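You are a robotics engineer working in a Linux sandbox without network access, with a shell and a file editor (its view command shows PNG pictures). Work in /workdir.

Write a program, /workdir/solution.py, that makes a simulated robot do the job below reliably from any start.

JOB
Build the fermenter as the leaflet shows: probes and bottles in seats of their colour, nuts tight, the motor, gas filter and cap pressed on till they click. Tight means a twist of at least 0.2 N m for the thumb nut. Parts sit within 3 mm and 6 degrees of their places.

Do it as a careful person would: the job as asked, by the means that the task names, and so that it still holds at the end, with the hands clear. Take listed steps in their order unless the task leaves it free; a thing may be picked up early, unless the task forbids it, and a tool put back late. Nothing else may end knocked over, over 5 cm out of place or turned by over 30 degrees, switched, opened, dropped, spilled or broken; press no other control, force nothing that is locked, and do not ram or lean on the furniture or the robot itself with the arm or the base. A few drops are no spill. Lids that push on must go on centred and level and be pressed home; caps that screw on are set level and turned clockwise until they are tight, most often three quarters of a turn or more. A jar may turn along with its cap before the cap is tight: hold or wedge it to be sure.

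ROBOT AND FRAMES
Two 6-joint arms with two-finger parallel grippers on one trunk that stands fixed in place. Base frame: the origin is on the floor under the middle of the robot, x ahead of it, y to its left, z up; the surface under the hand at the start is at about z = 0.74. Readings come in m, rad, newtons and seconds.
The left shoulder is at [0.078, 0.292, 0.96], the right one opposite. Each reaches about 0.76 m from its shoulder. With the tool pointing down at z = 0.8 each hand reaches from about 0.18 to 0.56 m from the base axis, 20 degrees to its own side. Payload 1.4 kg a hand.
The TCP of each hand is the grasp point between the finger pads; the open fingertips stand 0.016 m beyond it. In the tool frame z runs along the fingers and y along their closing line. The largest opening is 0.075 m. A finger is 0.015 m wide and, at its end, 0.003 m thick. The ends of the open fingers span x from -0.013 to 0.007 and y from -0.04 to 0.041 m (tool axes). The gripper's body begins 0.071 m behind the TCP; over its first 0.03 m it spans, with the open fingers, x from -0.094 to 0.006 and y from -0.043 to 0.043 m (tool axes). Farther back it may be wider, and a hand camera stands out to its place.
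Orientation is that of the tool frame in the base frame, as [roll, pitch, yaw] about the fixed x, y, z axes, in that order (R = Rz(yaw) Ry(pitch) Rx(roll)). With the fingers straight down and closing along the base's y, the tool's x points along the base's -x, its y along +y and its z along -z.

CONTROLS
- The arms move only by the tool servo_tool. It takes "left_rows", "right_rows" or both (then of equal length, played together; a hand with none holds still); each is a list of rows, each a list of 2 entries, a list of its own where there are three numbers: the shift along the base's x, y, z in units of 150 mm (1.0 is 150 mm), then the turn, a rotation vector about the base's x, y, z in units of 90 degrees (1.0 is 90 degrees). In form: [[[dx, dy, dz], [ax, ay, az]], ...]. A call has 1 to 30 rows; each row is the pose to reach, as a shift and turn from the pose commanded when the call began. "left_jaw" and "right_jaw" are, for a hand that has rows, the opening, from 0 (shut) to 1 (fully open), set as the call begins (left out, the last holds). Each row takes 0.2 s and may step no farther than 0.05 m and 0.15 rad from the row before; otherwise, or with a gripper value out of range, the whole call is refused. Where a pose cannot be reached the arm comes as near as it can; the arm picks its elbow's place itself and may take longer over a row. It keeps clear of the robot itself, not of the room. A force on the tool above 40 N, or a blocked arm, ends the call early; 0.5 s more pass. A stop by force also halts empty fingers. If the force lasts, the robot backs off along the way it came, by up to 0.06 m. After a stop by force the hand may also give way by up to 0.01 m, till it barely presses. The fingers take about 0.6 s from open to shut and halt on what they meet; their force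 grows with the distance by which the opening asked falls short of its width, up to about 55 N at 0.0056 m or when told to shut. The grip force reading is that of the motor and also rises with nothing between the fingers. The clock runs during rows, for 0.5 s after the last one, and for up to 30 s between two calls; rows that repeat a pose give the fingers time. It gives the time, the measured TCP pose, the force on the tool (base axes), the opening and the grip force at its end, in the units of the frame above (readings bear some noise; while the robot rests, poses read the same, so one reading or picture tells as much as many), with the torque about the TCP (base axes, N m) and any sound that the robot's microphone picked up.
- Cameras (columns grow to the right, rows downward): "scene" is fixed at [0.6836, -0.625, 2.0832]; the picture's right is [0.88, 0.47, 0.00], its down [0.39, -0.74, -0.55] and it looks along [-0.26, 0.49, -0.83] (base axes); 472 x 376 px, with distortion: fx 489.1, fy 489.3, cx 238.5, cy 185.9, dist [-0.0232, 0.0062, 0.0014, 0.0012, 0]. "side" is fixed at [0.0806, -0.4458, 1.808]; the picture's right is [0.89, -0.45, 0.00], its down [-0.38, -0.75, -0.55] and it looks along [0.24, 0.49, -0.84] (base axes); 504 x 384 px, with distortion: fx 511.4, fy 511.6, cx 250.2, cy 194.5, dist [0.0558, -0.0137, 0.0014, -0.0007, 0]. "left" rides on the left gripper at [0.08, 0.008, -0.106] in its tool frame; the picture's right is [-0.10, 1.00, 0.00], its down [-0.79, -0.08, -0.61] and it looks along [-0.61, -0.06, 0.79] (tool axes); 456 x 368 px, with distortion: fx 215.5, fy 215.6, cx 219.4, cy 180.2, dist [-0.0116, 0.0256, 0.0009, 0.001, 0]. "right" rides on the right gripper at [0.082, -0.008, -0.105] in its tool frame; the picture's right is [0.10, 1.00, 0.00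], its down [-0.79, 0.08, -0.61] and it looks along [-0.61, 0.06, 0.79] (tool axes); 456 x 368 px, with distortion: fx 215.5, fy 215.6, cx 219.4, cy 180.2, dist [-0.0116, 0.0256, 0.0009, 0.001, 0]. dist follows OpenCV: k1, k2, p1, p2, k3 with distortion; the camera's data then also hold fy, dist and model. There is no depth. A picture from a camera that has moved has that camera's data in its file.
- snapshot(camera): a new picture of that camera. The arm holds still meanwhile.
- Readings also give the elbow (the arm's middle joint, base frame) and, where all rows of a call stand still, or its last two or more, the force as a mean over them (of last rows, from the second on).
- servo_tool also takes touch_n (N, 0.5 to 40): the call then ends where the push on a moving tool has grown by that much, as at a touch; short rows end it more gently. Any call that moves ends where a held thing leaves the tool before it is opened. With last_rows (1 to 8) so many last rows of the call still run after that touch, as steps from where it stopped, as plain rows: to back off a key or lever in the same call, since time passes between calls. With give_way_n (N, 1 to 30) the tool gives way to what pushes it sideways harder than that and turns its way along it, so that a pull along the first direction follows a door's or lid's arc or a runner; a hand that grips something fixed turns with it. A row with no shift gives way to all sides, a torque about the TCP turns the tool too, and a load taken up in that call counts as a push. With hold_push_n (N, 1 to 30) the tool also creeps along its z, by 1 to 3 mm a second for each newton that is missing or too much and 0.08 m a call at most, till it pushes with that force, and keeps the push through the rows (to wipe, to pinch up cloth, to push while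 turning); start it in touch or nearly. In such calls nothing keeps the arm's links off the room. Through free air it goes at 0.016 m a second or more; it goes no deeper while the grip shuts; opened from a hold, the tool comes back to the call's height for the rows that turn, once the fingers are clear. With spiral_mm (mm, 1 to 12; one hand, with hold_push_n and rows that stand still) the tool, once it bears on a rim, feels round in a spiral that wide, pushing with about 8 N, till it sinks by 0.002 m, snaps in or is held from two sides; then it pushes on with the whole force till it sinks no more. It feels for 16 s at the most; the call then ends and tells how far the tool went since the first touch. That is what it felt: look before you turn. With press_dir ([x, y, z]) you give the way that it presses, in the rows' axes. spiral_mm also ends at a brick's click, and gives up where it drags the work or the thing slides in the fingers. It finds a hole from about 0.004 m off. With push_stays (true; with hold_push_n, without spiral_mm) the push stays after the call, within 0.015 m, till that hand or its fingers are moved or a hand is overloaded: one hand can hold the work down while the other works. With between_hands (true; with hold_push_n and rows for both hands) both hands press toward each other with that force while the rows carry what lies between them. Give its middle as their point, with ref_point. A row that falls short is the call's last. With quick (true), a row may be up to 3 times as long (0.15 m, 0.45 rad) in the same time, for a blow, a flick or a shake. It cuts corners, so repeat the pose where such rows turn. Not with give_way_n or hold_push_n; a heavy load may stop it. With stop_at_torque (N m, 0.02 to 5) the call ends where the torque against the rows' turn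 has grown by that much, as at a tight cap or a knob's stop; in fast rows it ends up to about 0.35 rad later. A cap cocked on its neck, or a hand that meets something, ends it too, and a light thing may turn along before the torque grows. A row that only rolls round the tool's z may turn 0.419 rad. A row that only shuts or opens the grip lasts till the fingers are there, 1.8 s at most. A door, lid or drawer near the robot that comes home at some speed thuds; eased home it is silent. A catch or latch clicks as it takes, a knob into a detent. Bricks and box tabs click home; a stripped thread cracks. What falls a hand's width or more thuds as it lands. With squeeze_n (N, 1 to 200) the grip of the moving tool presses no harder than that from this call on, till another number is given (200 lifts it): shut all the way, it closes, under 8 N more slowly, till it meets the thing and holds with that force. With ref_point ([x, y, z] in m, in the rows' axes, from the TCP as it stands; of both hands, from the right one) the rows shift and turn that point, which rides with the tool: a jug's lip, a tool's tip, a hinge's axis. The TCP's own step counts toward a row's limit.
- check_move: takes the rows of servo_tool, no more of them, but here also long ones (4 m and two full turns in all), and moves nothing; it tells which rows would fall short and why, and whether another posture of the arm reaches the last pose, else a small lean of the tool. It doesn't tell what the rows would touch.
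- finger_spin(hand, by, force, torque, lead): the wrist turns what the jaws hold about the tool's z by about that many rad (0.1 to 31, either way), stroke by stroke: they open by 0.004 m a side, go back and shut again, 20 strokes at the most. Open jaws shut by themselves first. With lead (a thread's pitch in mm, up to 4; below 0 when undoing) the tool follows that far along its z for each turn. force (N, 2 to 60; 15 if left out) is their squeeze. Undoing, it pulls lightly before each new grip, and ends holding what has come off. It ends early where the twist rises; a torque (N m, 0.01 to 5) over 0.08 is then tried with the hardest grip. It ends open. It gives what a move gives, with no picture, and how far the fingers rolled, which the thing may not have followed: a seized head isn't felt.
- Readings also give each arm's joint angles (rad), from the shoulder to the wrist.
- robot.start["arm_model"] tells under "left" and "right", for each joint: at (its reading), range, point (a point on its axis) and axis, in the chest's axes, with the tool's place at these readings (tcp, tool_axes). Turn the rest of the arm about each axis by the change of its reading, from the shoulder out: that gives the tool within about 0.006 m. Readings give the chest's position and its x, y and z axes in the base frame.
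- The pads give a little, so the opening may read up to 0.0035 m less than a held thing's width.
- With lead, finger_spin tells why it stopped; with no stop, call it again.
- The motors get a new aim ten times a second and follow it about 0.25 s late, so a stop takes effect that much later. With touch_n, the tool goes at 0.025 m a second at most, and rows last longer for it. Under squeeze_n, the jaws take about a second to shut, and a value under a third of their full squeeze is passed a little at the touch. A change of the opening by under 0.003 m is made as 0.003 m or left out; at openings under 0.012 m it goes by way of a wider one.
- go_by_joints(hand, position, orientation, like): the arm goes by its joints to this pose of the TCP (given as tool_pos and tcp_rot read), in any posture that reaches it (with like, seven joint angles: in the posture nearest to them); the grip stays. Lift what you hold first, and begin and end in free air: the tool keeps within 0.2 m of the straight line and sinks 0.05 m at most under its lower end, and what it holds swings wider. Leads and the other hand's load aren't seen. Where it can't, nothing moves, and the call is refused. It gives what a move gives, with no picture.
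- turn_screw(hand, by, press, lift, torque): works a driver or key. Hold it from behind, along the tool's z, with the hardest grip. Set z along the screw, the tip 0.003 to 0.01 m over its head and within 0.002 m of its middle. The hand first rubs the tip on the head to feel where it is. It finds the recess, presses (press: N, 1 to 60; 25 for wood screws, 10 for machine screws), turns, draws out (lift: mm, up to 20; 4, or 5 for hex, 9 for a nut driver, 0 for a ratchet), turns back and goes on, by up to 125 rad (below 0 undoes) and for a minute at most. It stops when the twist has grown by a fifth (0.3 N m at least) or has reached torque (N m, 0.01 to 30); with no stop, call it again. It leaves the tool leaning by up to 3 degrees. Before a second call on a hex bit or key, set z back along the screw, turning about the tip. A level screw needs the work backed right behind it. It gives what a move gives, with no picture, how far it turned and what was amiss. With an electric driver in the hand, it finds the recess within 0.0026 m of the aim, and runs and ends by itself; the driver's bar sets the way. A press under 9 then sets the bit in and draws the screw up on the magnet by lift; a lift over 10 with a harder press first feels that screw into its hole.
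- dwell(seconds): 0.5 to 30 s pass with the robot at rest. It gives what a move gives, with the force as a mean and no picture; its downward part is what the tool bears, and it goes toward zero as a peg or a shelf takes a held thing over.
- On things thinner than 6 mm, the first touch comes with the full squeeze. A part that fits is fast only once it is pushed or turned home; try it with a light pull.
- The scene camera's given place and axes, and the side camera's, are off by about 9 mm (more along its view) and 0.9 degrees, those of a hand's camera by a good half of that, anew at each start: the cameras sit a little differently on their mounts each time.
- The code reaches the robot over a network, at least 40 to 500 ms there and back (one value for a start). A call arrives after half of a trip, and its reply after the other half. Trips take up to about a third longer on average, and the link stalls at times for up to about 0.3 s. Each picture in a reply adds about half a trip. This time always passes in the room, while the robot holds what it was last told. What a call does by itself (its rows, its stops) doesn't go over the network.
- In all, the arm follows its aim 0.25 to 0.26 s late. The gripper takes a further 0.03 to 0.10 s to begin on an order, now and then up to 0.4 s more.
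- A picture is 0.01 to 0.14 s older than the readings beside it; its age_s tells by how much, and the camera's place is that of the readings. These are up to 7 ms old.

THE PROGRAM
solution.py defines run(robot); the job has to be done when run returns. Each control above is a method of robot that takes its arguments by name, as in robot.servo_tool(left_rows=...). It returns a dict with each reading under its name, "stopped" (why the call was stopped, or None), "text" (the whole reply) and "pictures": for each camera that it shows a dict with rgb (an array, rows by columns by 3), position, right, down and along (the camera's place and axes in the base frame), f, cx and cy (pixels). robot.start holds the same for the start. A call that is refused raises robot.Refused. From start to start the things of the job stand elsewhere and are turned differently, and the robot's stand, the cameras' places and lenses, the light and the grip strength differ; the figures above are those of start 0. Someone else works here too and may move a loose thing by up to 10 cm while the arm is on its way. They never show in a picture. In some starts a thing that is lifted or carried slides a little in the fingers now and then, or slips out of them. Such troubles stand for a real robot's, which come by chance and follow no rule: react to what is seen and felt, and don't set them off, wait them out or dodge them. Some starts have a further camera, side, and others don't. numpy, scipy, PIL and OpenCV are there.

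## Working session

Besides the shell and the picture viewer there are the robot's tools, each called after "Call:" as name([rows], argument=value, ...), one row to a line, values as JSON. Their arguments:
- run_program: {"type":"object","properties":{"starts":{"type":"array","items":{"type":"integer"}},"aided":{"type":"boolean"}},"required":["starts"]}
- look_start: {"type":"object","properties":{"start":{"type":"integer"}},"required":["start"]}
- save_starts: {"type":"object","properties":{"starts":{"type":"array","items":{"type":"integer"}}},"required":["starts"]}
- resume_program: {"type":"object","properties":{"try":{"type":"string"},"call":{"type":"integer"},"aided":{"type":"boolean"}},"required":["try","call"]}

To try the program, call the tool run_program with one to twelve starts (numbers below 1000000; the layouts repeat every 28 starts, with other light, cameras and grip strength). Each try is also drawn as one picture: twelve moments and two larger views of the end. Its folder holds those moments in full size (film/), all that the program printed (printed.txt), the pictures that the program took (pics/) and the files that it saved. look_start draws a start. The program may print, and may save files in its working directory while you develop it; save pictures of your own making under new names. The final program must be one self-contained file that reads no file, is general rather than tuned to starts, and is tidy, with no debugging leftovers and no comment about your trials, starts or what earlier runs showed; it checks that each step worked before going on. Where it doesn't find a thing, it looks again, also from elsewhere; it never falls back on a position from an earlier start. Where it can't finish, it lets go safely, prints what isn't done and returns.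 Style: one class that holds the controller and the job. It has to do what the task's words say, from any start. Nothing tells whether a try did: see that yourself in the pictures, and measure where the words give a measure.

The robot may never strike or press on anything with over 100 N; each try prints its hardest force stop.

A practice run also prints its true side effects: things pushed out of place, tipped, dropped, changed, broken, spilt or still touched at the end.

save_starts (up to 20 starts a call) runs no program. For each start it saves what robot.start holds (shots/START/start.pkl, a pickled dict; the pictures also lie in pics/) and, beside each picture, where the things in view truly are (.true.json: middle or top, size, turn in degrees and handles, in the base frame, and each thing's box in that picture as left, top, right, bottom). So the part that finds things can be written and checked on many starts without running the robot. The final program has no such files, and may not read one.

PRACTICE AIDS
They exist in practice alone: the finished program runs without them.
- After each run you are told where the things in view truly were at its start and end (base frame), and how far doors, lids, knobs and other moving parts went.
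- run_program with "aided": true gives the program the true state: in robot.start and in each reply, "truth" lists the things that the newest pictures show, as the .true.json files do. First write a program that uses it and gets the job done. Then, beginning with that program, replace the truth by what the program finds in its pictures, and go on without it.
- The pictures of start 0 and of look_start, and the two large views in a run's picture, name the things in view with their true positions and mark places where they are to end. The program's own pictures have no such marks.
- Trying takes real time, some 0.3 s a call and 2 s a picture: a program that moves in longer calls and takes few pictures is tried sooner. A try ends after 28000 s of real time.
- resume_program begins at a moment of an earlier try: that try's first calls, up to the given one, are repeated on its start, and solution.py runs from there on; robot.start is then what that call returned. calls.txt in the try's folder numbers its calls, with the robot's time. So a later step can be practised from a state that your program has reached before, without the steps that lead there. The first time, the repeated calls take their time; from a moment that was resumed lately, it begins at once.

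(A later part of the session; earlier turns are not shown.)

```bash
cd /workdir && cat src/e_parts.py src/g_motion.py
```

```text
# ---------------------------------------------------------------- the hand

FULL_OPENING = 75 * MM
PINCH = np.array([-2.5, 0, 4]) * MM
CROWDING_COST = np.array([0, 0.3, 1, 3, 8, 20, 500])
WOBBLE = doubt(0.5, 2)
RUNG = 30 * MM
RUNGS = np.array([pose(UP * RUNG)] + [pose((*polar(10 * MM, angle), RUNG)) for angle in range(0, 360, 60)])
DETOUR_COST = 7
CALLS_IN_STEP = 12
ATTEMPTS = 8
SPINS = np.arange(0, 360, 15) * DEG
TRIALS = np.array([(0, 0)] * 2 + [polar(0.45 * np.sqrt(k), 137.5 * k) for k in range(1, 16)]) * MM
TRUNK_MIDDLE, TRUNK_GUARD = (0, 0, 0.828), (0.169, 0.456, 0.036)
TRUNK_VEIL = make_shape(blocks=[(box(-85, 167, -454, 454, 55, 121), "void")])
SIGHT_LINE = np.linspace((70, 0, -88), (18, 0, -8), 9) * MM


def pointing(heading, tilt):
    """The attitude of a tool that leans from straight down toward a heading, its camera behind."""
    return hinge(UP, heading) @ hinge((0, 1, 0), np.pi - np.asarray(tilt))


def lifted(tools, height):
    """Tool poses higher up; close to the trunk, which overhangs the table, also farther out."""
    tools = raised(tools, height)
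    tools[..., 0, 3] += np.clip(0.195 - tools[..., 0, 3], 0, 0.6 * height)
    return tools


def finger_shape(opening):
    tip = [(6, 0, 14.7), (6, 2.5, 14.7), (-3.3, 0, 16), (-3.3, 2, 16)]
    middle = [(6, 0, -12), (6, 7.3, -12), (-11.2, 0, 9.9), (-11.2, 2.5, 9.9)]
    root = [(6, 0, -50.6), (6, 23.4, -50.6), (-58.8, 0, -60), (-58.8, 22, -60), (6, 0, -60), (6, 23, -60)]
    return make_shape(blocks=[(np.add(corners, (0, opening / MM / 2, 0)) * (1, side, 1), "robot")
                              for corners in (tip + middle, middle + root) for side in (-1, 1)])


def palm_shape(opening):
    inner, outer = opening / MM / 2 - 1, opening / MM / 2 + 25
    return make_shape(blocks=[(box(-94, 7, -48, 48, -100, -52), "void"), (box(-30, 7, inner, outer, -62, -44), "void"),
                              (box(-30, 7, -outer, -inner, -62, -44), "void")])


def finger_back(z):
    """Where the back of a finger is, in mm along the tool's x, at so many mm along its z."""
    return np.interp(z, (-44, -38, -25, -12, 0, 10, 16), (-94, -68, -43, -29, -18, -11, -3))


def hand_points(opening):
    """Points on the fingers, palm, wrist and camera, each with the share of a margin that it
    should keep above what lies under it."""
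    points = []
    for z in (16, 13, 10, 5, 0, -6, -12, -18, -25, -31, -38, -44, -56):
        back, thickness = finger_back(z), np.interp(z, (-50, -12, 16), (23.5, 7.3, 2.3))
        xs = np.linspace(back, 6 if z < 16 else 2, int((6 - back) / 9) + 2)
        points += [(x, side * (opening / MM / 2 + y), z) for x in xs for y in (0, thickness) for side in (-1, 1)]
    points += itertools.product((-94, -60, -27, 6), (-46, -23, 0, 23, 46), (-54, -85))
    points += [(*np.add(polar(40, a), (-44, 0)), z) for a in range(0, 360, 45) for z in range(-120, -281, -32)]
    points += itertools.product((73, 88, 103), (-20, 0, 20), (-101, -133))
    points += [(x, 0, -114) for x in range(10, 70, 12)]
    points = np.array(points, float) * MM
    return points, np.clip((5 * MM - points[:, 2]) / (50 * MM), 0, 1)


def forearm_points(chain):
    along = chain.points[3] - chain.points[2]
    around = hinge(unit(along), np.arange(6) * 60 * DEG)[:, :3, :3] @ chain.axes[2] * 38 * MM
    return np.vstack([chain.points[2] + share * along + around for share in np.linspace(0, 1, 9)])


def scatter(frames, points):
    """Many points in each of many frames."""
    return points @ frames[:, :3, :3].swapaxes(1, 2) + frames[:, None, :3, 3]


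def crowding(reliefs, spots, shares=1.0):
    """For each set of spots, the cost of the narrowest margin around the things that it breaks."""
    broken = spots[..., 2:] < heights_at(reliefs, spots) + np.outer(shares, MARGINS).astype(np.float32)
    return CROWDING_COST[broken.any(1).sum(1)]


# ---------------------------------------------------------------- the parts (mm, degrees, newtons)

POSTS = [polar(77.9, angle) for angle in (0, 110, -110)]
PORTS = {paint: polar(36, 72 * k) for k, paint in enumerate(("red", "green", "blue", "yellow", "black"))}
SEATS = {"orange": (55.3, 110), "blue": (55.3, -110), "black": (-65.8, -112.8)}
RACK_HOLES = 0, -45, -90, -135, -180
WIDE_HOLE = 45
DECK, RACK_TOP, HEAD_TOP, PORT_TOP, BOSS_TOP, POST_TOP = 14.3, 120.3, 10.8, 22, 30, 148.3


def bottle_shape(paint):
    return make_shape([stack((18, 52.5, "white"), ((18, 11.2), 60.5, "white"), (13.5, 76, paint))])


SHAPES = {
    "robot": make_shape([stack((48, 250, "robot"), at=(60, y), foot=119) for y in (-300, 300)],
                        [(box(-85, 163, -450, 450, 55, 119), "robot")]),
    "leaflet": make_shape(blocks=[([(x, y, z) for x, z in ((0, 5.5), (2, 4), (150.6, 265.5), (152.6, 264))
                                    for y in (-210, 210)], "paper")]),
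    "base": make_shape([tube(60.4, 65.7, DECK, 41, "black"), tube(11.2, 15.4, DECK, 34.2, "black", SEATS["black"])]
                       + [tube(18.5, 22.3, DECK, 34.1, paint, SEATS[paint]) for paint in ("orange", "blue")]
                       + [stack((3.9, POST_TOP, "steel"), at=post, foot=DECK) for post in POSTS],
                       [(box(-87.5, 97.3, -135.2, 134.6, 5.3, DECK), "white")]),
    "rack": make_shape([disc(14.6, RACK_TOP, "steel", (0, WIDE_HOLE))],
                       [(box(-24, 24, -206.8, 72.8, 100.3, RACK_TOP), "white"),
                        (box(-24, 24, -206.8, -201.6, 3.7, 100.3), "white"),
                        (box(-24, 24, 67.6, 72.8, 3.7, 100.3), "white"), (box(-34, 34, -206.8, 72.8, 0, 3.7), "white")]),
    "vessel": make_shape([tube(53.6, 58.1, 96.9, 105, "glass")]),
    "cage": make_shape([tube(43.1, 49.6, 1.5, 2.5, "steel"), tube(43.1, 49.6, 86, 87.6, "steel")]),
    "ring": make_shape([(0, 0, [(59, 0, "red"), (62.8, 0, "red"), (62.8, 16, "red"), (51.9, 16, "red"),
                                (51.9, 10, "maroon"), (59, 10, "maroon"), (59, 0, "maroon")])]),
    "head": make_shape([tube(14.35, 18.85, HEAD_TOP, BOSS_TOP, "steel"), disc(14.35, HEAD_TOP, "void")]
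                       + [tube(5.4, 10.35, HEAD_TOP, PORT_TOP, paint, at) for paint, at in PORTS.items()]
                       + [disc(5.4, HEAD_TOP, "void", at) for at in PORTS.values()]
                       + [disc(4.8, HEAD_TOP, "hole", post) for post in POSTS],
                       [([(*np.add(at, polar(radius, angle)), z) for z in (0, HEAD_TOP)
                          for at, radius, step in [((0, 0), 63.9, 10)] + [(post, 13.2, 20) for post in POSTS]
                          for angle in range(0, 360, step)], "steel")]),
    "nut": make_shape([(0, 0, [(r, z, "gold") for r, z in ((4.7, 0), (8.5, 0), (8.5, 8.5), (13.2, 8.5), (13.2, 19),
                                                           (4.7, 19), (4.7, 0))])]),
    "stirrer": make_shape([stack((8.2, 8.6, "steel"), (3, 96.5, "steel"), (13.6, 112.4, "steel"), (17.9, 134, "steel"),
                                 (5.7, 144, "gold"))]),
    "yellow probe": make_shape([stack((2.4, 90.5, "steel"), (8.8, 120, "yellow"))]),
    "blue probe": make_shape([stack((4.9, 100.5, "glass"), (8.8, 131.6, "blue"), (4.7, 140, "gold"))]),
    "black tube": make_shape([stack((3, 108.4, "steel"), (8.8, 131.5, "black"), (2.6, 142, "steel"))]),
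    "green tube": make_shape([stack((4.6, 17, "steel"), (3, 106.4, "steel"), (8.8, 135.7, "green"),
                                    (2.8, 146, "steel"))]),
    "condenser": make_shape([stack((4.6, 24.3, "steel"), (8.8, 43.4, "red"), (11, 86.4, "steel"),
                                   ((11, 8.9), 89.4, "steel"), (5.9, 100, "steel"))]),
    "motor": make_shape([stack((16, 12.3, "steel"), (19.6, 51.3, "black"), ((19.6, 13.9), 56.8, "black"),
                               (7.9, 57, "steel"))]),
    "cap": make_shape([(0, 0, [(0, 12, "maroon"), (6.3, 12, "maroon"), (6.3, 0, "maroon"), (11.85, 0, "red"),
                               (11.85, 17.2, "red"), (0, 17.2, "red")])]),
    "filter": make_shape([(0, 0, [(0, 0, "white"), (7.8, 0, "white"), (7.8, 14, "white"), (13, 14, "white"),
                                  (13, 20.5, "white"), (11.1, 24.4, "white"), (7, 24.4, "green"),
                                  (2.1, 24.4, "white"), (2.1, 35, "white"), (0, 35, "white")])]),
    "acid bottle": bottle_shape("orange"),
    "alkali bottle": bottle_shape("blue"),
    "vial": make_shape([stack((10.9, 42, "beige"), ((10.9, 7.5), 48.7, "beige"), (9.3, 64, "black"))]),
}


def resting(shape, slope):
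    """The pose, on a level surface, of a shape that touches it with its axis at a slope in degrees."""
    turn = pose(turn=(0, (90 - slope) * DEG, 0))
    return pose((-apply(turn, shape.centre)[0], 0, -apply(turn, shape.points)[:, 2].min())) @ turn


def step(name, parent, seat, gates, pinch, width, wall=0, tilts=(-20, 50), weight=0.2, lies=(), hangs=0,
         spare=18, release=7, clear=0, drop=0, aim=0.3, keyed=False, loose=False, clicks=False):
    """One step of the leaflet.

    seat: where the part's foot ends, in the frame of its parent.
    gates: the narrow places on the way there, as (height on the part, height on the parent).
    pinch, width, wall: the height, thickness and distance from the axis of what the fingers take.
    tilts: how far the hand may lean against the axis of the standing part.
    lies: the slopes of its axis at which it can rest, other than upright.
    hangs: the height of the collar by which it hangs in the rack.
    spare, release: how much wider than the part the fingers open to take it and to let it go.
    clear: a height on the parent that the part has to pass over.
    drop: how far it slides by itself at the end, where the fingers can't follow.
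    aim: how exactly it has to meet a gate.
    keyed, loose, clicks: whether it fits one way round only, has to be centred in a wide seat, has to click.
    """
    return Record(name=name, parent=parent, seat=np.array(seat) * MM, gates=np.array(gates) * MM, pinch=pinch * MM,
                  width=width * MM, wall=wall * MM, tilts=tilts, weight=weight, hangs=hangs * MM,
                  spare=spare * MM, release=release * MM, clear=clear * MM, drop=drop * MM, aim=aim * MM,
                  keyed=keyed, loose=loose, clicks=clicks, lies=[resting(SHAPES[name], slope) for slope in lies])


def probe_step(name, paint, collar, pinch, slope, width=17.6, spare=18):
    return step(name, "head", (*PORTS[paint], PORT_TOP - collar), [(0, PORT_TOP)], pinch, width, tilts=(-20, 55),
                hangs=collar, lies=[slope], spare=spare)


LEAFLET = [
    step("vessel", "base", (0, 0, DECK), [(0, 41)], 98, 6, wall=55.5, tilts=(-10, 40), weight=3.6, lies=[0],
         clear=POST_TOP, aim=0.8, loose=True),
    step("cage", "vessel", (0, 0, 5), [(0, 105)], 93, 5.5, wall=46.8, tilts=(-10, 55), weight=0.6, lies=[0], drop=21,
         release=4, aim=1.2, loose=True),
    step("ring", "vessel", (0, 0, 93), [(0, 105)], 17, 11, wall=57.4, tilts=(-10, 35)),
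    step("head", "base", (0, 0, 123.8), [(0, POST_TOP)], 30, 37.7, tilts=(0, 35), weight=3.3, spare=4.5, release=4.5,
         aim=0.5, keyed=True),
    *[step("nut", "base", (*post, 141.4), [(0, POST_TOP)], 18, 27, lies=[29, 0, -90]) for post in POSTS],
    step("stirrer", "head", (0, 0, BOSS_TOP - 112.4), [(0, BOSS_TOP), (96.5, BOSS_TOP)], 129, 36, weight=0.8,
         hangs=112.4, lies=[4], aim=0.4),
    probe_step("yellow probe", "yellow", 90.5, 115, 4),
    probe_step("green tube", "green", 106.4, 132, 2.3),
    probe_step("black tube", "black", 108.4, 128, 3),
    probe_step("blue probe", "blue", 100.5, 128, 2.2),
    step("motor", "stirrer", (0, 0, 134), [(0, 144)], 42, 39.5, weight=1.0, clicks=True, lies=[0, -90]),
    probe_step("condenser", "red", 24.3, 103.5, 0, width=11.8, spare=6.5),
    step("cap", "condenser", (0, 0, 89.4), [(0, 100)], 16, 23.7, clicks=True, lies=[0, -90]),
    step("filter", "green tube", (0, 0, 135.7), [(0, 146)], 21, 26, clicks=True, lies=[20, 0, -42]),
    step("acid bottle", "base", (*SEATS["orange"], DECK), [(0, 34.1)], 74.5, 27, weight=0.5, lies=[0]),
    step("alkali bottle", "base", (*SEATS["blue"], DECK), [(0, 34.1)], 74.5, 27, weight=0.5, lies=[0]),
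    step("vial", "base", (*SEATS["black"], DECK), [(0, 34.1)], 62, 19.5, lies=[0]),
]
SQUEEZE, LIGHT_PUSH, FIRM_PUSH = 40, 3.5, 29
THREAD_PITCH, THREAD_LENGTH = 1.25 * MM, 7.6 * MM
TIGHT_TWIST, SLIPPING_TWIST = 0.4, 0.3
SEARCH_ORDER = ["base", "rack", "leaflet", "condenser", "yellow probe", "green tube", "blue probe", "black tube",
                "ring", "head", "vessel", "cage", "acid bottle", "alkali bottle", "motor", "stirrer", "vial", "filter",
                "cap", "nut"]


def grips(part, upright):
    """The poses of the tool in a part's frame in which it can be held, and the drawback of each."""
    tilts = range(part.tilts[0], part.tilts[1] + 1, 5) if upright else range(-180, 180, 6)
    sides = (-part.wall, part.wall) if part.wall else (0,)
    headings = range(0, 360, 18) if part.keyed else (0,)
    pinch = part.pinch if upright else part.pinch - 3 * MM
    choices = list(itertools.product(tilts, (0,) if upright else (0, 4, 8), sides, headings))
    tools = np.array([pose((0, side, pinch)) @ pointing(heading * DEG, tilt * DEG) @ pose(-PINCH - UP * shy * MM)
                      for tilt, shy, side, heading in choices])
    drawbacks = np.array([min(((tilt - 8) / 18) ** 2, 5) + shy / 3 for tilt, shy, _, _ in choices])
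    x, y, z = np.moveaxis(scatter(inverse(tools), SHAPES[part.name].points) / MM, -1, 0)
    fouled = (x < 7) & (x > finger_back(z) - 1) & (z < np.where(abs(y) > part.width / MM / 2 + 2.5, 17, -48))
    usable = upright | ~fouled.any(1)
    return tools[usable], drawbacks[usable]


def make_berth(parent, local, gates=(), clear=0.0, home=False):
    """A place to put a part, with its gates as (height on the part, lift at which it is met)."""
    gates = [(height, level - height - local[2, 3]) for height, level in gates]
    rise = max(clear - local[2, 3], 10 * MM, *(entry for _, entry in gates)) + 13 * MM
    return Record(parent=parent, local=local, gates=gates, rise=rise, home=home, spin=0.0)

    # ------------------------------------------------------------ moving an arm

    def play(self, arm, aims, opening=None, **options):
        """Sends joint aims as rows of tool poses."""
        if arm.calls_in_step is None:
            self.fall_in_step(arm)
        aims = np.clip(aims, arm.chain.low, arm.chain.high)
        aims = even_rows(arm.chain, [arm.aim, *aims], (140 if options.get("quick") else 47) * MM)
        if opening is not None:
            options[arm.name + "_jaw"] = float(np.clip(opening / FULL_OPENING, 0, 1))
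        arm.parked = False
        for batch in np.array_split(aims, (len(aims) + 29) // 30):
            start, tools = forward(arm.chain, arm.aim), forward(arm.chain, batch)
            shifts, turns = tools[:, :3, 3] - start[:3, 3], rotation_vector(tools @ inverse(start))
            options[arm.name + "_rows"] = np.stack([shifts / 0.15, turns / (90 * DEG)], 1).tolist()
            reply = self.robot.servo_tool(**options)
            self.read(reply)
            arm.aim, arm.calls_in_step = batch[-1], arm.calls_in_step + 1
            if reply["stopped"] or any("out of reach" in key for key in reply):
                arm.calls_in_step = None
                require(not reply["stopped"], reply["stopped"])
                break

    def fall_in_step(self, arm):
        """Rows count from the commanded pose, which is never read, so now and then it is set to a known one."""
        arm.aim, arm.calls_in_step = np.clip(self.aims_for(arm, arm.joints), arm.chain.low, arm.chain.high), 0
        tool = forward(arm.chain, arm.aim)
        angles = Rotation.from_matrix(tool[:3, :3]).as_euler("xyz")
        try:
            self.read(self.robot.go_by_joints(hand=arm.name, position=tool[:3, 3].tolist(),
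                                              orientation=angles.tolist(), like=np.insert(arm.aim, 2, 0).tolist()))
        except self.robot.Refused:
            arm.calls_in_step = CALLS_IN_STEP

    def aims_for(self, arm, joints, ways=0.0, push=0.0):
        """Where the soft joints are aimed so as to bear what is held, push down, and slide some ways."""
        weight, middle = 0.0, PINCH
        if arm.held:
            weight, middle = arm.held.part.weight, apply(arm.held.local, UP * arm.held.shape.centre[2])
        strain = (weight - push) * joint_rates(arm.chain, joints, middle)[..., 2] / STIFFNESS
        levers = joint_rates(arm.chain, joints, HAND_MIDDLE)[..., 2]
        lag = (FRICTION_LAG + LAG_PER_LEVER * abs(levers)) * (1 + weight / 25) * np.where(ways > 0, *arm.drag)
        return joints + strain + DROOP_PER_LEVER * levers + ways * lag

    def glide(self, arm, path, stride, opening=None, free=True):
        """Follows a path of joint angles with each aim ahead by its joint's friction, which free moves measure."""
        rows = even_rows(arm.chain, [arm.joints, *path], stride)
        steps = np.diff([arm.joints, *rows], axis=0)
        aims, rest = self.aims_for(arm, rows, np.clip(steps / 0.0008, -1, 1)), self.aims_for(arm, rows[-1])
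        self.play(arm, [*aims, aims[-1], aims[-1], rest], opening)
        if free and len(rows) > 2:
            steady = np.array([(steps[-3:] > 0.004).all(0), (steps[-3:] < -0.004).all(0)])
            short = np.clip((rows[-1] - arm.joints) / (aims[-1] - rest + 1e-9), -0.4, 0.4)
            arm.drag = np.clip(arm.drag + (0.1 if arm.held else 0.3) * short * steady, 0.3, 2)

    def slide(self, arm, goal, stride=10 * MM, opening=None, free=True):
        """Moves the tool straight to a pose."""
        start = frame_of(arm.tool)
        move = inverse(start) @ goal
        shares = np.linspace(0, 1, int(length(move[:3, 3]) / stride) + 2)[1:]
        tools = np.array([start @ pose(share * move[:3, 3], share * rotation_vector(move)) for share in shares])
        self.glide(arm, self.joints_for(arm, tools), 1.2 * stride, opening, free)

    def steer(self, arm, miss, tolerance, joints=WRIST[:2]):
        """Nudges wrist joints, which yield smoothly to short pulses, till a function of the tool pose is near zero."""
        for count in range(8):
            misses = np.array([miss(tool) for tool in self.tools_at(arm, arm.joints + 1e-3 * np.eye(7, 6))])
            if length(misses[6]) < tolerance * (1 + count / 8):
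                break
            wanted, before = np.zeros(6), arm.joints
            wanted[joints] = np.clip(np.linalg.solve((misses[joints] - misses[6]).T, -1e-3 * misses[6]), -0.04, 0.04)
            ways = np.sign(wanted) * (abs(wanted) > min(2 * tolerance, 0.9 * abs(wanted).max()))
            pulse = ways * (abs(wanted) / 0.7 + np.where(ways > 0, *arm.breakaway))
            self.play(arm, self.aims_for(arm, before) + np.outer((1, 1, 0.3), pulse))
            short = np.clip(1.1 * (wanted - arm.joints + before) * ways, -0.005, 0.005)
            arm.breakaway = np.clip(arm.breakaway + short * [ways > 0, ways < 0], 0.001, 0.03)

    def set_jaws(self, arm, opening, squeeze=200):
        """Moves the fingers while the arm rests without strain."""
        self.play(arm, [arm.joints] * (8 if opening == 0 else 4), opening, squeeze_n=squeeze)

    def reliefs(self, without=None, fitted=()):
        """Height maps of what stands on the table, as it is now or once some more parts are fitted."""
        things = [thing for thing in self.things if (thing.known or thing in fitted) and thing is not without
                  and all(thing is not arm.held for arm in self.arms)]
        for thing in things:
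            frame = self.final_frame(thing) if thing in fitted else frame_of(thing)
            if abs((frame - thing.top_frame) * (0.1, 0.1, 0.1, 1)).max() > 0.5 * MM:
                thing.top, thing.top_frame = top_view(thing.shape, frame), frame
        return reliefs_of(thing.top for thing in things)

    def hazard(self, arm, joints, opening, reliefs, passing=False):
        """The cost of how near the arm comes to things, at each of some joint angles."""
        points, shares = hand_points(opening)
        tools, moves = self.tools_at(arm, joints), link_moves(arm.chain, joints)
        cost = crowding(reliefs, scatter(tools, points), 1.0 if passing else shares)
        cost += crowding(reliefs, scatter(arm.stand.local @ moves[ELBOW], forearm_points(arm.chain)))
        near = np.flatnonzero(tools[:, 0, 3] < 0.33)
        as_read = scatter(moves[-1][near] @ arm.chain.tool, points)
        room = (abs(as_read - TRUNK_MIDDLE) - TRUNK_GUARD).max(2).min(1)
        cost[near] += np.where(room < 0, CROWDING_COST[-1], np.interp(room, (0, 15 * MM), (6, 0)))
        if not passing:
            cost += np.minimum(crowding(reliefs, scatter(tools, SIGHT_LINE)) / 10, 2.5)
        elif arm.held:
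            cost += crowding(reliefs, scatter(tools @ arm.held.local, arm.held.shape.skin))
        return cost

    def awkwardness(self, arm, tools, opening, reliefs, passing=False):
        """The cost of tool poses, for the joints and for what stands near; infinite where one won't do."""
        joints = self.joints_for(arm, tools)
        room = joint_room(arm.chain, joints)
        cost = np.where(room > 0.04, 5 * np.clip(1 - room / 0.25, 0, 1) ** 2, np.inf)
        cost += 4 * (joints[:, 4] - np.pi / 2) ** 2
        for batch in np.array_split(np.flatnonzero(room > 0.04), len(tools) // 300 + 1):
            if len(batch):
                cost[batch] += self.hazard(arm, joints[batch], opening, reliefs, passing)
        return np.where(cost < CROWDING_COST[-1], cost, np.inf)

    def travel(self, arm, goal, opening=None):
        """Takes the tool up, across and down to a pose, with the other arm out of the way."""
        for other in self.arms:
            if other is not arm:
                self.park(other)
        self.cross(arm, goal, opening)
        if length((frame_of(arm.tool) - goal)[:3, 3]) > 30 * MM:
            self.cross(arm, goal, opening)
        require(length((frame_of(arm.tool) - goal)[:3, 3]) < 40 * MM, "the arm fell short")

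    def park(self, arm):
        if not arm.parked:
            side = np.sign(arm.chain.points[0, 1])
            self.cross(arm, pose((0.22, 0.56 * side, 1.04)) @ pointing(side, 0.3))
            arm.parked = True

    def ladder(self, arm, tool, opening, reliefs):
        """Joint angles that lift the tool in steps, with the hazard up to each. The steps go aside from what
        stands close, and lean the tool outward where reach runs short."""
        rungs, hazards = [self.joints_for(arm, tool)], [0]
        while tool[2, 3] < 1.2:
            foot = apply(tool @ arm.held.local, (0, 0, 0)) if arm.held else tool[:3, 3]
            across = unit(np.cross(UP, foot - arm.chain.points[0]))
            tools = RUNGS[:, None] @ hinge(across, -np.arange(0, 20, 2) * DEG, foot) @ tool
            within = joint_room(arm.chain, self.joints_for(arm, tools)) > 0.04
            ways = np.flatnonzero(within.any(1))
            if not len(ways):
                break
            tools = tools[ways, within.argmax(1)[ways]]
            joints = self.joints_for(arm, tools)
            costs = self.hazard(arm, joints, opening, reliefs, True) + np.where(ways, 0.5, 0.02)
            tool = tools[costs.argmin()]
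            rungs.append(joints[costs.argmin()])
            hazards.append(hazards[-1] + costs.min())
        return np.array(rungs), hazards

    def cross(self, arm, goal, opening=None):
        if arm.calls_in_step is None or arm.calls_in_step >= CALLS_IN_STEP:
            self.fall_in_step(arm)
        arm.breakaway = np.full((2, 6), 0.009 + 0.001 * (arm.held.part.weight if arm.held else 0))
        start, reliefs, width = frame_of(arm.tool), self.reliefs(), opening or arm.opening
        (up, climb), (down, descent) = self.ladder(arm, start, width, reliefs), self.ladder(arm, goal, width, reliefs)
        routes = {}
        for height in np.arange(min(start[2, 3], goal[2, 3]), 1.25, RUNG):
            i, j = (int(np.clip(round((height - tool[2, 3]) / RUNG), 0, len(rungs) - 1))
                    for tool, rungs in ((start, up), (goal, down)))
            hazard = self.hazard(arm, even_rows(arm.chain, [up[i], down[j]], 12 * MM), width, reliefs, True)
            routes[i, j] = climb[i] + 5 * hazard.sum() + descent[j]
            if not hazard.any():
                break
        i, j = min(routes, key=routes.get)
        self.glide(arm, [*up[1:i + 1], *down[j::-1]], 35 * MM, opening)
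```

```bash
cd /workdir && cat src/h_search.py dev.py dev2.py cfg.py
```

```text
    # ------------------------------------------------------------ finding things

    def best_view(self, arm, spots, wanted, earlier=(), low=0.98):
        """The high pose, unlike some earlier ones, that shows most of the wanted spots, and how well it shows each."""
        count, shoulder = 900, arm.chain.points[0]
        bearing, radius, height, twist, tilt = self.random.uniform((-1.3, 0.2, low, -1.7, -0.3),
                                                                   (1.3, 0.5, low + 0.08, 1.7, 0.6), (count, 5)).T
        tools = pointing(bearing + twist, tilt) @ hinge((1, 0, 0), self.random.uniform(-0.4, 0.4, count))
        tools[:, :3, 3] = np.c_[shoulder[0] + radius * np.cos(bearing), shoulder[1] + radius * np.sin(bearing), height]
        reliefs = self.reliefs()
        tools = tools[self.awkwardness(arm, tools, FULL_OPENING, reliefs, True) < 2.5]
        shown = visibility(tools @ arm.camera.local, spots, reliefs[..., 0])
        gain = shown @ wanted
        for joints in earlier:
            gain *= np.minimum(length((self.joints_for(arm, tools) - joints) * (1, 1, 1, 1, 2, 1)), 1.5)
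        return tools[gain.argmax()], shown[gain.argmax()]

    def inspect(self, thing, unlike=None):
        """Takes a close, slanting look at a thing, from another side than some earlier view."""
        middle, reliefs = apply(frame_of(thing), thing.shape.centre), self.reliefs()
        heading, tilt, roll, distance = self.random.uniform((-2.8, 0.1, -0.5, 0.05), (2.8, 0.9, 0.5, 0.22), (900, 4)).T
        tools = pose(middle) @ pointing(heading, tilt) @ hinge((1, 0, 0), roll)
        tools[:, :3, 3] -= tools[:, :3, 2] * (distance + thing.shape.reach)[:, None]
        cameras, top = tools @ self.arms[0].camera.local, np.r_[middle[:2], heights_at(reliefs[..., 3], middle)]
        sides, shown = unit(cameras[:, :3, 3] - middle), visibility(cameras, top[None], self.reliefs(thing)[..., 0])
        costs = 25 * distance + 12 * abs(sides[:, 2] - 0.5) - 20 * shown[:, 0]
        if unlike:
            costs -= 6 * length(sides - unit(unlike.camera[:3, 3] - middle))
        costs = costs + [self.awkwardness(arm, tools, FULL_OPENING, reliefs, True) + arm.parked for arm in self.arms]
        require(np.isfinite(costs.min()), "no camera can get near it")
        side, best = np.unravel_index(costs.argmin(), costs.shape)
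        self.travel(self.arms[side], tools[best], FULL_OPENING)
        return self.look(self.arms[side])

    def keep(self, view, sought=None):
        """Keeps a view for finding things, tied to the base."""
        view.open, view.anchor = open_table(view, self.scene(view, sought)), inverse(frame_of(self.base)) @ view.camera
        self.views = self.views[-19:] + [view]

    def observe_fingers(self, arm, view):
        fingers, palm = view.hand
        rates, spread = self.spread_in_view(arm, arm.tool, frame_of(arm.tool))
        spread += doubt(0.2, 3)
        fit = fit_shape(view, fingers, frame_of(arm.tool), spread, [(palm, frame_of(arm.tool))])
        if fit.support > 0.5:
            self.correct(rates, spread, fit)
            view.camera, view.tool = frame_of(arm.camera), inverse(arm.camera.local)

    def calibrate(self, arm):
        """Learns an arm's errors from views of its own fingers and of the base."""
        spots, earlier = np.mgrid[-0.1:0.11:0.04, -0.14:0.15:0.04, 0.05:0.06].reshape(3, -1).T, []
        for _ in range(14):
            middle = frame_of(self.base)[:3, 3] if self.base.known else (0.38, self.random.uniform(0, 0.2), TABLE_Z)
            self.travel(arm, self.best_view(arm, middle + spots, np.ones(len(spots)), earlier)[0], FULL_OPENING)
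            view = self.look(arm)
            self.observe_fingers(arm, view)
            if not self.base.known:
                self.keep(view)
                if self.locate(self.base):
                    self.observe(arm, view, self.base)
                self.base.known, self.views = self.base.seen, []
            if self.base.seen:
                self.observe(arm, view, self.trunk)
                self.keep(view)
                earlier.append(arm.joints)
            if len(earlier) == 4:
                return
        raise RuntimeError("the base is not to be seen")

    def weigh(self, thing, frame, spread):
        """Fits a thing near a pose to the kept views. Returns how well they bear it out, and the fitted pose."""
        trust = evidence = count = 0
        for view in sorted(self.views, key=lambda view: remoteness(view, thing.shape, frame)):
            if remoteness(view, thing.shape, frame) > 0.5 or count == (4 if thing.part else 8):
                break
            to_thing = adjoint(inverse(frame))
            unsure = spread + (doubt(1.2, 4) if self.base.known else to_thing @ view.spread @ to_thing.T)
            fit = fit_shape(view, thing.shape, frame, unsure, self.scene(view, thing))
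            trust, evidence = trust + fit.support * fit.evidence, evidence + fit.evidence
            count += fit.evidence > 0
            if fit.support > 0.4:
                gain = spread @ inverse(np.eye(6) + fit.information @ unsure)
                frame = frame @ pose(*(gain @ fit.pull).reshape(2, 3))
                spread = spread - 0.8 * gain @ fit.information @ spread
            if count == 2 and trust < 0.1 * evidence:
                break
        return trust / (evidence + 4), frame

    def candidates(self, thing):
        """Poses at which a thing may be, with the node that each rests on and how unsure it is."""
        part = thing.part
        if part and thing.parent and (part.parent == "base" or self.named(part.parent).placed):
            home = self.home_berth(thing)
            yield home.parent, frame_of(home), doubt((2, 2, 4), (40, 40, 0), pose(thing.shape.centre))
        if part and part.hangs and self.rack.known:
            for berth in self.rack_berths(thing):
                yield self.rack, frame_of(berth), doubt((1, 1, 0.3), (15, 15, 0), pose(UP * part.hangs))
        taken, reach = self.reliefs(self.trunk)[..., 0] > TABLE_Z + MM, (5, 5, 0.2) if part else (15, 25, 0)
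        if thing is self.leaflet:
            taken[:map_cells(apply(frame_of(self.base), self.base.shape.high))[0]] = True
        for attitude in [np.eye(4)] + (part.lies if part else []):
            lying, sway = abs(attitude[2, 2]) < 0.9, 1.3 / thing.shape.reach
            headings = np.arange(-24, 25, 3) if not part else np.arange(0, 360, 6 if lying or part.keyed else 360)
            turn = (0, sway, max(60, 5 * sway)) if lying else (0, 0, 60 * (len(headings) > 1))
            spread = doubt(reach, turn, inverse(attitude))
            for frame in likely_places(self.views, thing.shape, attitude, headings * DEG, taken, 5):
                yield self.base if self.base.known else None, frame, spread

    def tumbles(self, thing):
        """The ways in which a small thing can rest where it is, as candidates."""
        spot = pose((*apply(frame_of(thing), thing.shape.centre)[:2], TABLE_Z))
        for attitude in [np.eye(4)] + thing.part.lies:
            lying = abs(attitude[2, 2]) < 0.9
            spread = doubt((3, 3, 0.3), (0, 60 * lying, 200 * lying), inverse(attitude))
            for heading in range(0, 360, 30 if lying else 360):
                yield self.base, spot @ hinge(UP, heading * DEG) @ attitude, spread

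    def locate(self, thing, candidates=None):
        """Looks for a thing in the kept views."""
        for view in self.views:
            view.camera = frame_of(self.base) @ view.anchor
        best = Record(score=0)
        for parent, frame, spread in candidates or self.candidates(thing):
            score, frame = self.weigh(thing, frame, spread)
            if score > best.score:
                best = Record(score=score, parent=parent, frame=frame, spread=spread)
            if score > 0.6 and thing is not self.leaflet and not candidates:
                break
        thing.hunch = best.frame[:3, 3] if best.score > 0.2 else None
        if best.score > 0.42:
            self.attach(thing, best.parent, inverse(frame_of(best.parent)) @ best.frame,
                        best.spread * (4 if thing is self.base else 1))
            thing.known, thing.play = True, best.spread if thing.part else None
            for view in self.views:
                view.open = np.minimum(view.open, open_table(view, [(thing.shape, best.frame)]))
        return thing.known

    def locate_all(self):
        for name in SEARCH_ORDER:
            for thing in self.things:
                if thing.name == name and not thing.known:
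                    self.locate(thing)

    def survey(self, sought, middle, extent, limit):
        """Looks over the table from ever new places, around a point first, until some things are found."""
        (x0, y0), (x1, y1) = WORK_AREA
        spots = np.mgrid[x0:x1:0.025, y0:y1:0.025, TABLE_Z + 0.012:1].reshape(3, -1).T
        wanted = 1 / (1 + length((spots - middle)[:, :2] / extent) ** 6)
        for view in self.views:
            wanted *= 1 - 0.6 * visibility(view.camera[None], spots, self.reliefs()[..., 0])[0]
        next_try = 0.45 * wanted.sum()
        for count in range(limit):
            wanted *= heights_at(self.reliefs()[..., 3], spots) < spots[:, 2] + 5 * MM
            low = 0.89 if count > 10 and count % 2 else 0.98
            offers = [(arm, *self.best_view(arm, spots, wanted, low=low)) for arm in self.arms if not arm.held]
            arm, tool, shown = max(offers, key=lambda offer: offer[2] @ wanted / (1 + offer[0].parked))
            self.travel(arm, tool, FULL_OPENING)
            self.keep(self.look(arm))
            wanted *= 1 - 0.7 * shown
            if len(self.views) > 1 and (wanted.sum() < next_try or count % 5 == 4):
                self.locate_all()
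                if all(thing.known for thing in sought):
                    return
                for thing in sought:
                    if not thing.known and thing.hunch is not None:
                        wanted[length(spots - thing.hunch).argsort()[:4]] += 0.1 * wanted.sum()
                next_try = 0.55 * wanted.sum()

    def search(self, thing):
        """Looks afresh for a thing, from where it was last known outward, and closely at how a small one rests."""
        self.views = []
        self.survey([thing], frame_of(thing)[:3, 3], 0.12 if thing.parent else 1.0, 30)
        require(thing.known, "it is nowhere to be seen")
        if len(thing.part.lies) > 1:
            self.views, view = [], None
            for _ in range(2):
                view = self.inspect(thing, view)
                self.keep(view, thing)
            thing.known = False
            require(self.locate(thing, self.tumbles(thing)), "what looked like it is something else")


# ================= development wrapper
import pickle, time, traceback, sys, os
np.set_printoptions(precision=1, suppress=True, linewidth=200)
cv2.setNumThreads(1)
TRUE={'vessel':'culture vessel','cage':'baffle cage','ring':'sealing ring','head':'fermenter head','nut':'thumb nut','stirrer':'stirrer','green tube':'green gas tube','black tube':'black sampling tube','blue probe':'blue acidity probe','yellow probe':'yellow temperature probe','motor':'stirrer motor','condenser':'red condenser','filter':'gas filter','acid bottle':'acid bottle','alkali bottle':'alkali bottle','vial':'inoculum vial'}
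D=Record(calls=0,pics=0,t=0,fits=[],log=None,last=None,reply=None,depth=0)
def say(*a):
    print(f'[{D.calls} p{D.pics} {D.t:.0f}s c{time.process_time():.0f}]'+' '*D.depth,*a,file=D.log,flush=True)
class Spy:
    def __init__(s,r): s.r=r; s.start=r.start; s.Refused=r.Refused
    def __getattr__(s,n):
        def f(**k):
            D.calls+=1
            try: o=getattr(s.r,n)(**k)
            except s.Refused as e: say('REFUSED',n,e); raise
            D.t=o.get('time_s',D.t)
            if D.t>TMAX: say('TIME OUT'); raise SystemExit
            if n=='snapshot': D.pics+=1; D.last=o
            else:
                D.reply=o
                odd=[(x,o[x]) for x in o if not x.startswith(('left_','right_','chest','left joints allow','right joints allow')) and x not in('text','time_s','pictures','truth','stops so far') and o[x] is not None]
                if odd: say('REPLY',str(odd)[:300])
                pickle.dump((D.calls,n,k,{x:v for x,v in o.items() if x not in('pictures','text')}),D.cf); D.cf.flush()
            return o
        return f
def patch(name):
    def deco(g):
        old=getattr(Builder,name,None)
        if old: setattr(Builder,name,lambda s,*a,**k:g(old,s,*a,**k))
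    return deco
@patch('observe')
def _(old,s,arm,view,thing,*a,**k):
    f0=frame_of(thing); c0=view.camera; sp=s.spread_in_view(arm,thing,f0)[1]
    fit=old(s,arm,view,thing,*a,**k); D.fits.append(dict(name=thing.name,i=s.things.index(thing),f0=f0,c0=c0,spread=sp,play=thing.play,fit=fit)); return fit
@patch('look')
def _(old,s,arm,*a,**k):
    D.fits=[]
    try: return old(s,arm,*a,**k)
    finally:
        p=dict(D.last['pictures'][arm.name]); p['rgb']=cv2.imencode('.png',np.asarray(p['rgb'],np.uint8))[1]
        pickle.dump(dict(n=D.pics,call=D.calls,arm=arm.name,pic=p,camera=frame_of(arm.camera),tool=frame_of(arm.tool),opening=arm.opening,joints=arm.joints,held=arm.held and s.things.index(arm.held),things=[(t.name,frame_of(t),t.known) for t in s.things],fits=D.fits,truth=D.last.get('truth')),D.lf); D.lf.flush()
        say('look',arm.name[0],' '.join(f"{f['name'][:6]}:{f['fit'].support:.2f}/{f['fit'].evidence:.0f}/{getattr(f['fit'],'shift',0):.1f}" for f in D.fits if f['fit'].evidence))
@patch('weigh')
def _(old,s,thing,*a):
    r=old(s,thing,*a); D.w.append(f'{r[0]:.2f}@{r[1][0,3]*1e3:.0f},{r[1][1,3]*1e3:.0f}'); return r
@patch('locate')
def _(old,s,thing,*a,**k):
    D.w=[]; r=old(s,thing,*a,**k); c=apply(frame_of(thing),(0,0,thing.shape.height/2))
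    e=[c-np.array(t['centre']) for t in D.truth if t['name']==TRUE.get(thing.name)]
    say('locate',thing.name,r,*D.w,'err',min(e,key=length)*1e3 if e and r else ''); return r
def dump(s,name):
    d=dict(s.__dict__); d.pop('robot'); d['views']=[]; pickle.dump((d,D.calls,D.pics),open(name,'wb'))
#DEV2
def run(robot):
    D.log=open('log.txt','w'); D.lf=open('looks.pkl','wb'); D.cf=open('calls.pkl','wb')
    st=int(os.getcwd().split('start')[-1].split('_')[0]); D.start=st; sys.path.append('/workdir'); from lay import truth; D.truth=truth(st%28)
    D.B=np.array([t for t in D.truth if 'yellow' in t['name']][0]['centre'])+(-.10025,.24835,-.09)
    try:
        if robot.start.get('time_s',1)>0.5:
            s=Builder.__new__(Builder); d,D.calls,D.pics=pickle.load(open(open('/workdir/resume.txt').read().strip(),'rb')); s.__dict__.update(d); s.robot=Spy(robot)
            for t,p in zip(s.parts,LEAFLET): t.part=p
            for t in s.things: t.shape=SHAPES[t.name]
            resumed(s)
        else:
            s=Builder(Spy(robot)); s.build()
    except SystemExit: pass
    except Exception: say('EXC',traceback.format_exc())
    import resource; say('END mem',resource.getrusage(0).ru_maxrss//1000)
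def tr(s,thing):
    T=[t for t in (D.last.get('truth') or []) if t['name']==TRUE.get(thing.name)]
    if not T: return ''
    c=apply(frame_of(thing),(0,0,thing.shape.height/2)); t=min(T,key=lambda t:length(c-t['centre']))
    return f"TRUE {(np.array(t['handles'][0] if thing.name=='head' and 0 else t['centre'])-D.B)*1e3} z {np.array(t['foot_top_z'])*1e3-740} tilt {t['tilt']} yaw {t['yaw']} est {apply(inverse(frame_of(s.base)),c)*1e3}"
def att(T): z=T[:3,2]; return f'{T[:3,3]*1e3} tilt {np.arccos(-z[2])/DEG:.0f} hd {np.arctan2(-T[0,1],T[1,1])/DEG:.0f}'
def six(T): return f'{T[:3,3]*1e3}{rotation_vector(T)*1e3}'
def arm_state(a): return f'op {a.opening*1e3:.1f} F {np.array(a.force)} M {a.moment}'
@patch('prepare')
def _(old,s,*a):
    r=old(s,*a)
    for a in s.arms: say(a.name,'off',a.offsets*1e3,'stand',(apply(a.stand.local,a.chain.points[0])-a.chain.points[0])*1e3,rotation_vector(a.stand.local)*1e3,'flange',six(a.flange.local),'drag',a.drag.ravel())
    say('base',six(frame_of(s.base)),'rack',s.rack.local[:3,3]*1e3,'leaflet',six(s.leaflet.local)); return r
@patch('assemble')
def _(old,s):
    dump(s,'stateA.pkl'); say('==== ASSEMBLE')
    if STOP==0: raise SystemExit
    if before(s): return
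    old(s); say('==== ALL DONE'); after(s)
@patch('persist')
def _(old,s,thing,action,*a):
    if action.__name__!='fit': return old(s,thing,action,*a)
    if thing.done: return
    i=s.parts.index(thing); dump(s,f'state{i}.pkl'); say('==== STEP',i,thing.name)
    if i>=STOP: raise SystemExit
    return old(s,thing,action,*a)
@patch('carry')
def _(old,s,thing,m,*a):
    say('plan',thing.name,m.arm.name,f'cost {m.cost:.1f}','held' if m.arm.held else att(frame_of(thing)@m.turn@m.hold),m.opening,'home' if m.berth.home else frame_of(m.berth)[:3,3]*1e3); return old(s,thing,m,*a)
@patch('turn')
def _(old,s,arm,tools,opening=None,**k):
    r=old(s,arm,tools,opening,**k)
    if not opening: say(' turned',opening,apply(frame_of(arm.tool)-tools[-1],PINCH)*1e3,f'q6 {arm.joints[5]:.3f}',(arm.aim-arm.joints)*1e3,arm_state(arm),D.reply[arm.name+'_finger_force'])
    return r
@patch('screw')
def _(old,s,nut,*a):
    say('screw',s.parts.index(nut),a); r=old(s,nut,*a); say('SCREWED',r,s.place_in(s.home_berth(nut),nut)*1e3,tr(s,nut),'| head',tr(s,s.parts[3])); return r
@patch('recover')
def _(old,s,thing,*a):
    r=old(s,thing,*a); say('RECOVERED',thing.known,tr(s,thing)); return r
def print(*a,**k):
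    import builtins
    if 'file' not in k: say('PRINT',*a)
    else: builtins.print(*a,**k)
@patch('slide')
def _(old,s,arm,goal,*a,**k):
    r=old(s,arm,goal,*a,**k); say(' slide err',(frame_of(arm.tool)-goal)[:3,3]*1e3,arm_state(arm)); return r
@patch('cross')
def _(old,s,arm,goal,*a,**k):
    r=old(s,arm,goal,*a,**k); say(' cross',arm.name[0],att(goal),'err',(frame_of(arm.tool)-goal)[:3,3]*1e3); return r
@patch('steer')
def _(old,s,arm,miss,*a,**k):
    m=miss(frame_of(arm.tool)); c=D.calls; r=old(s,arm,miss,*a,**k); say(' steer',m*1e3,'->',miss(frame_of(arm.tool))*1e3,D.calls-c); return r
@patch('set_jaws')
def _(old,s,arm,*a,**k):
    r=old(s,arm,*a,**k); say(' jaws',a[:1],arm_state(arm),D.reply[arm.name+'_finger_force']); return r
@patch('bring')
def _(old,s,arm,berth,*a): D.berth=berth; return old(s,arm,berth,*a)
def inb(s,t): P=inverse(frame_of(D.berth))@frame_of(t); return f'in berth {P[:3,3]*1e3} axis {P[:2,2]*1e3}'
@patch('dip')
def _(old,s,arm,*a):
    q=arm.joints; r=old(s,arm,*a); say(' dip',*((inb(s,arm.held),'gates',np.array([e for _,e in D.berth.gates])*1e3) if arm.held else ()),f'want {a[1]*1e3:.1f}','dq',(arm.joints-q)*1e3,arm_state(arm)); return r
@patch('press')
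def _(old,s,arm,*a):
    r=old(s,arm,*a); say(' press',a,s.clicked,inb(s,arm.held) if arm.held else '',arm_state(arm)); return r
@patch('check_hold')
def _(old,s,arm,*a):
    t=arm.held; l=t.local; r=old(s,arm,*a); say(' hold moved',six(pose(-PINCH)@t.local@inverse(l)@pose(PINCH)),tr(s,t)); return r
@patch('let_go')
def _(old,s,arm,*a):
    t=arm.held; r=old(s,arm,*a); say(' LET GO',t.name,t.seen,inb(s,t),tr(s,t)); return r
def resumed(s): s.assemble()
@patch('plan_fishing')
def _(old,s,nut):
    f=old(s,nut); say('FISH',f and (f.probe.name,f.move.arm.name,round(f.move.cost),round(f.cost),(frame_of(f.end)-frame_of(nut))[:2,3]*1e3)); return f
@patch('search')
def _(old,s,t):
    say('SEARCH',t.name); r=old(s,t); say('FOUND',t.name,'axis',frame_of(t)[:3,2]*100,tr(s,t)); return r
@patch('inspect')
def _(old,s,t,*a):
    r=old(s,t,*a); say('INSPECTED',t.name,t.seen,t.missed); return r
STOP=19; TMAX=2500
def after(s):
    global TIGHT_TWIST,SLIPPING_TWIST
    if D.start in (17,21):
        TIGHT_TWIST=SLIPPING_TWIST=2.5; s.screw(s.parts[5],.4,.18,200)
def before(s):
    if D.start not in (33,38): return
    names=['cap','nut','filter','motor']*3+(['vial','yellow probe','cage','stirrer','acid bottle','condenser']*2 if D.start==33 else ['blue probe','alkali bottle','black tube','vessel','green tube']*2)
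    for n in names:
        t=s.named(n); say('==== DROP',n)
        if D.t>1700: break
        try:
            if not t.known: s.search(t)
            R=s.reliefs(t); k=s.takings_from_rest(t,R); require(np.isfinite(k.costs.min()),'no grasp'); a,h=np.unravel_index(k.costs.argmin(),k.costs.shape); arm=s.arms[a]
            m=Record(arm=arm,hold=k.holds[h],turn=k.turns[a,h],opening=k.opening); say('take',att(frame_of(t)@m.turn@m.hold),k.costs.min()); s.take(t,m)
            P=np.c_[s.random.uniform((.3,-.6 if a else .2),(.42,-.2 if a else .6),(300,2)),np.full(300,.74)]
            occ=np.argwhere(R[...,0]>.745)[::7]*CELL+MAP_CORNER; p=P[length(P[:,None,:2]-occ).min(1).argmax()]
            tilt=np.arccos(-frame_of(arm.tool)[2,2]); T=pointing(0,min(tilt+s.random.uniform(.6,1.1),1.1))
            low=min(apply(T@t.local,t.shape.points)[:,2].min()-.03,apply(T,hand_points(.05)[0])[:,2].min()-.02)
            s.travel(arm,pose(p-UP*low)@T); s.set_jaws(arm,.06); s.lose(t); arm.held=None; s.withdraw(arm); s.search(t)
        except s.troubles as e:
            say('PRINT',n,e)
            try: s.recover(s.parts[2])
            except s.troubles as e: say('PRINT rec',e)
    return True
```

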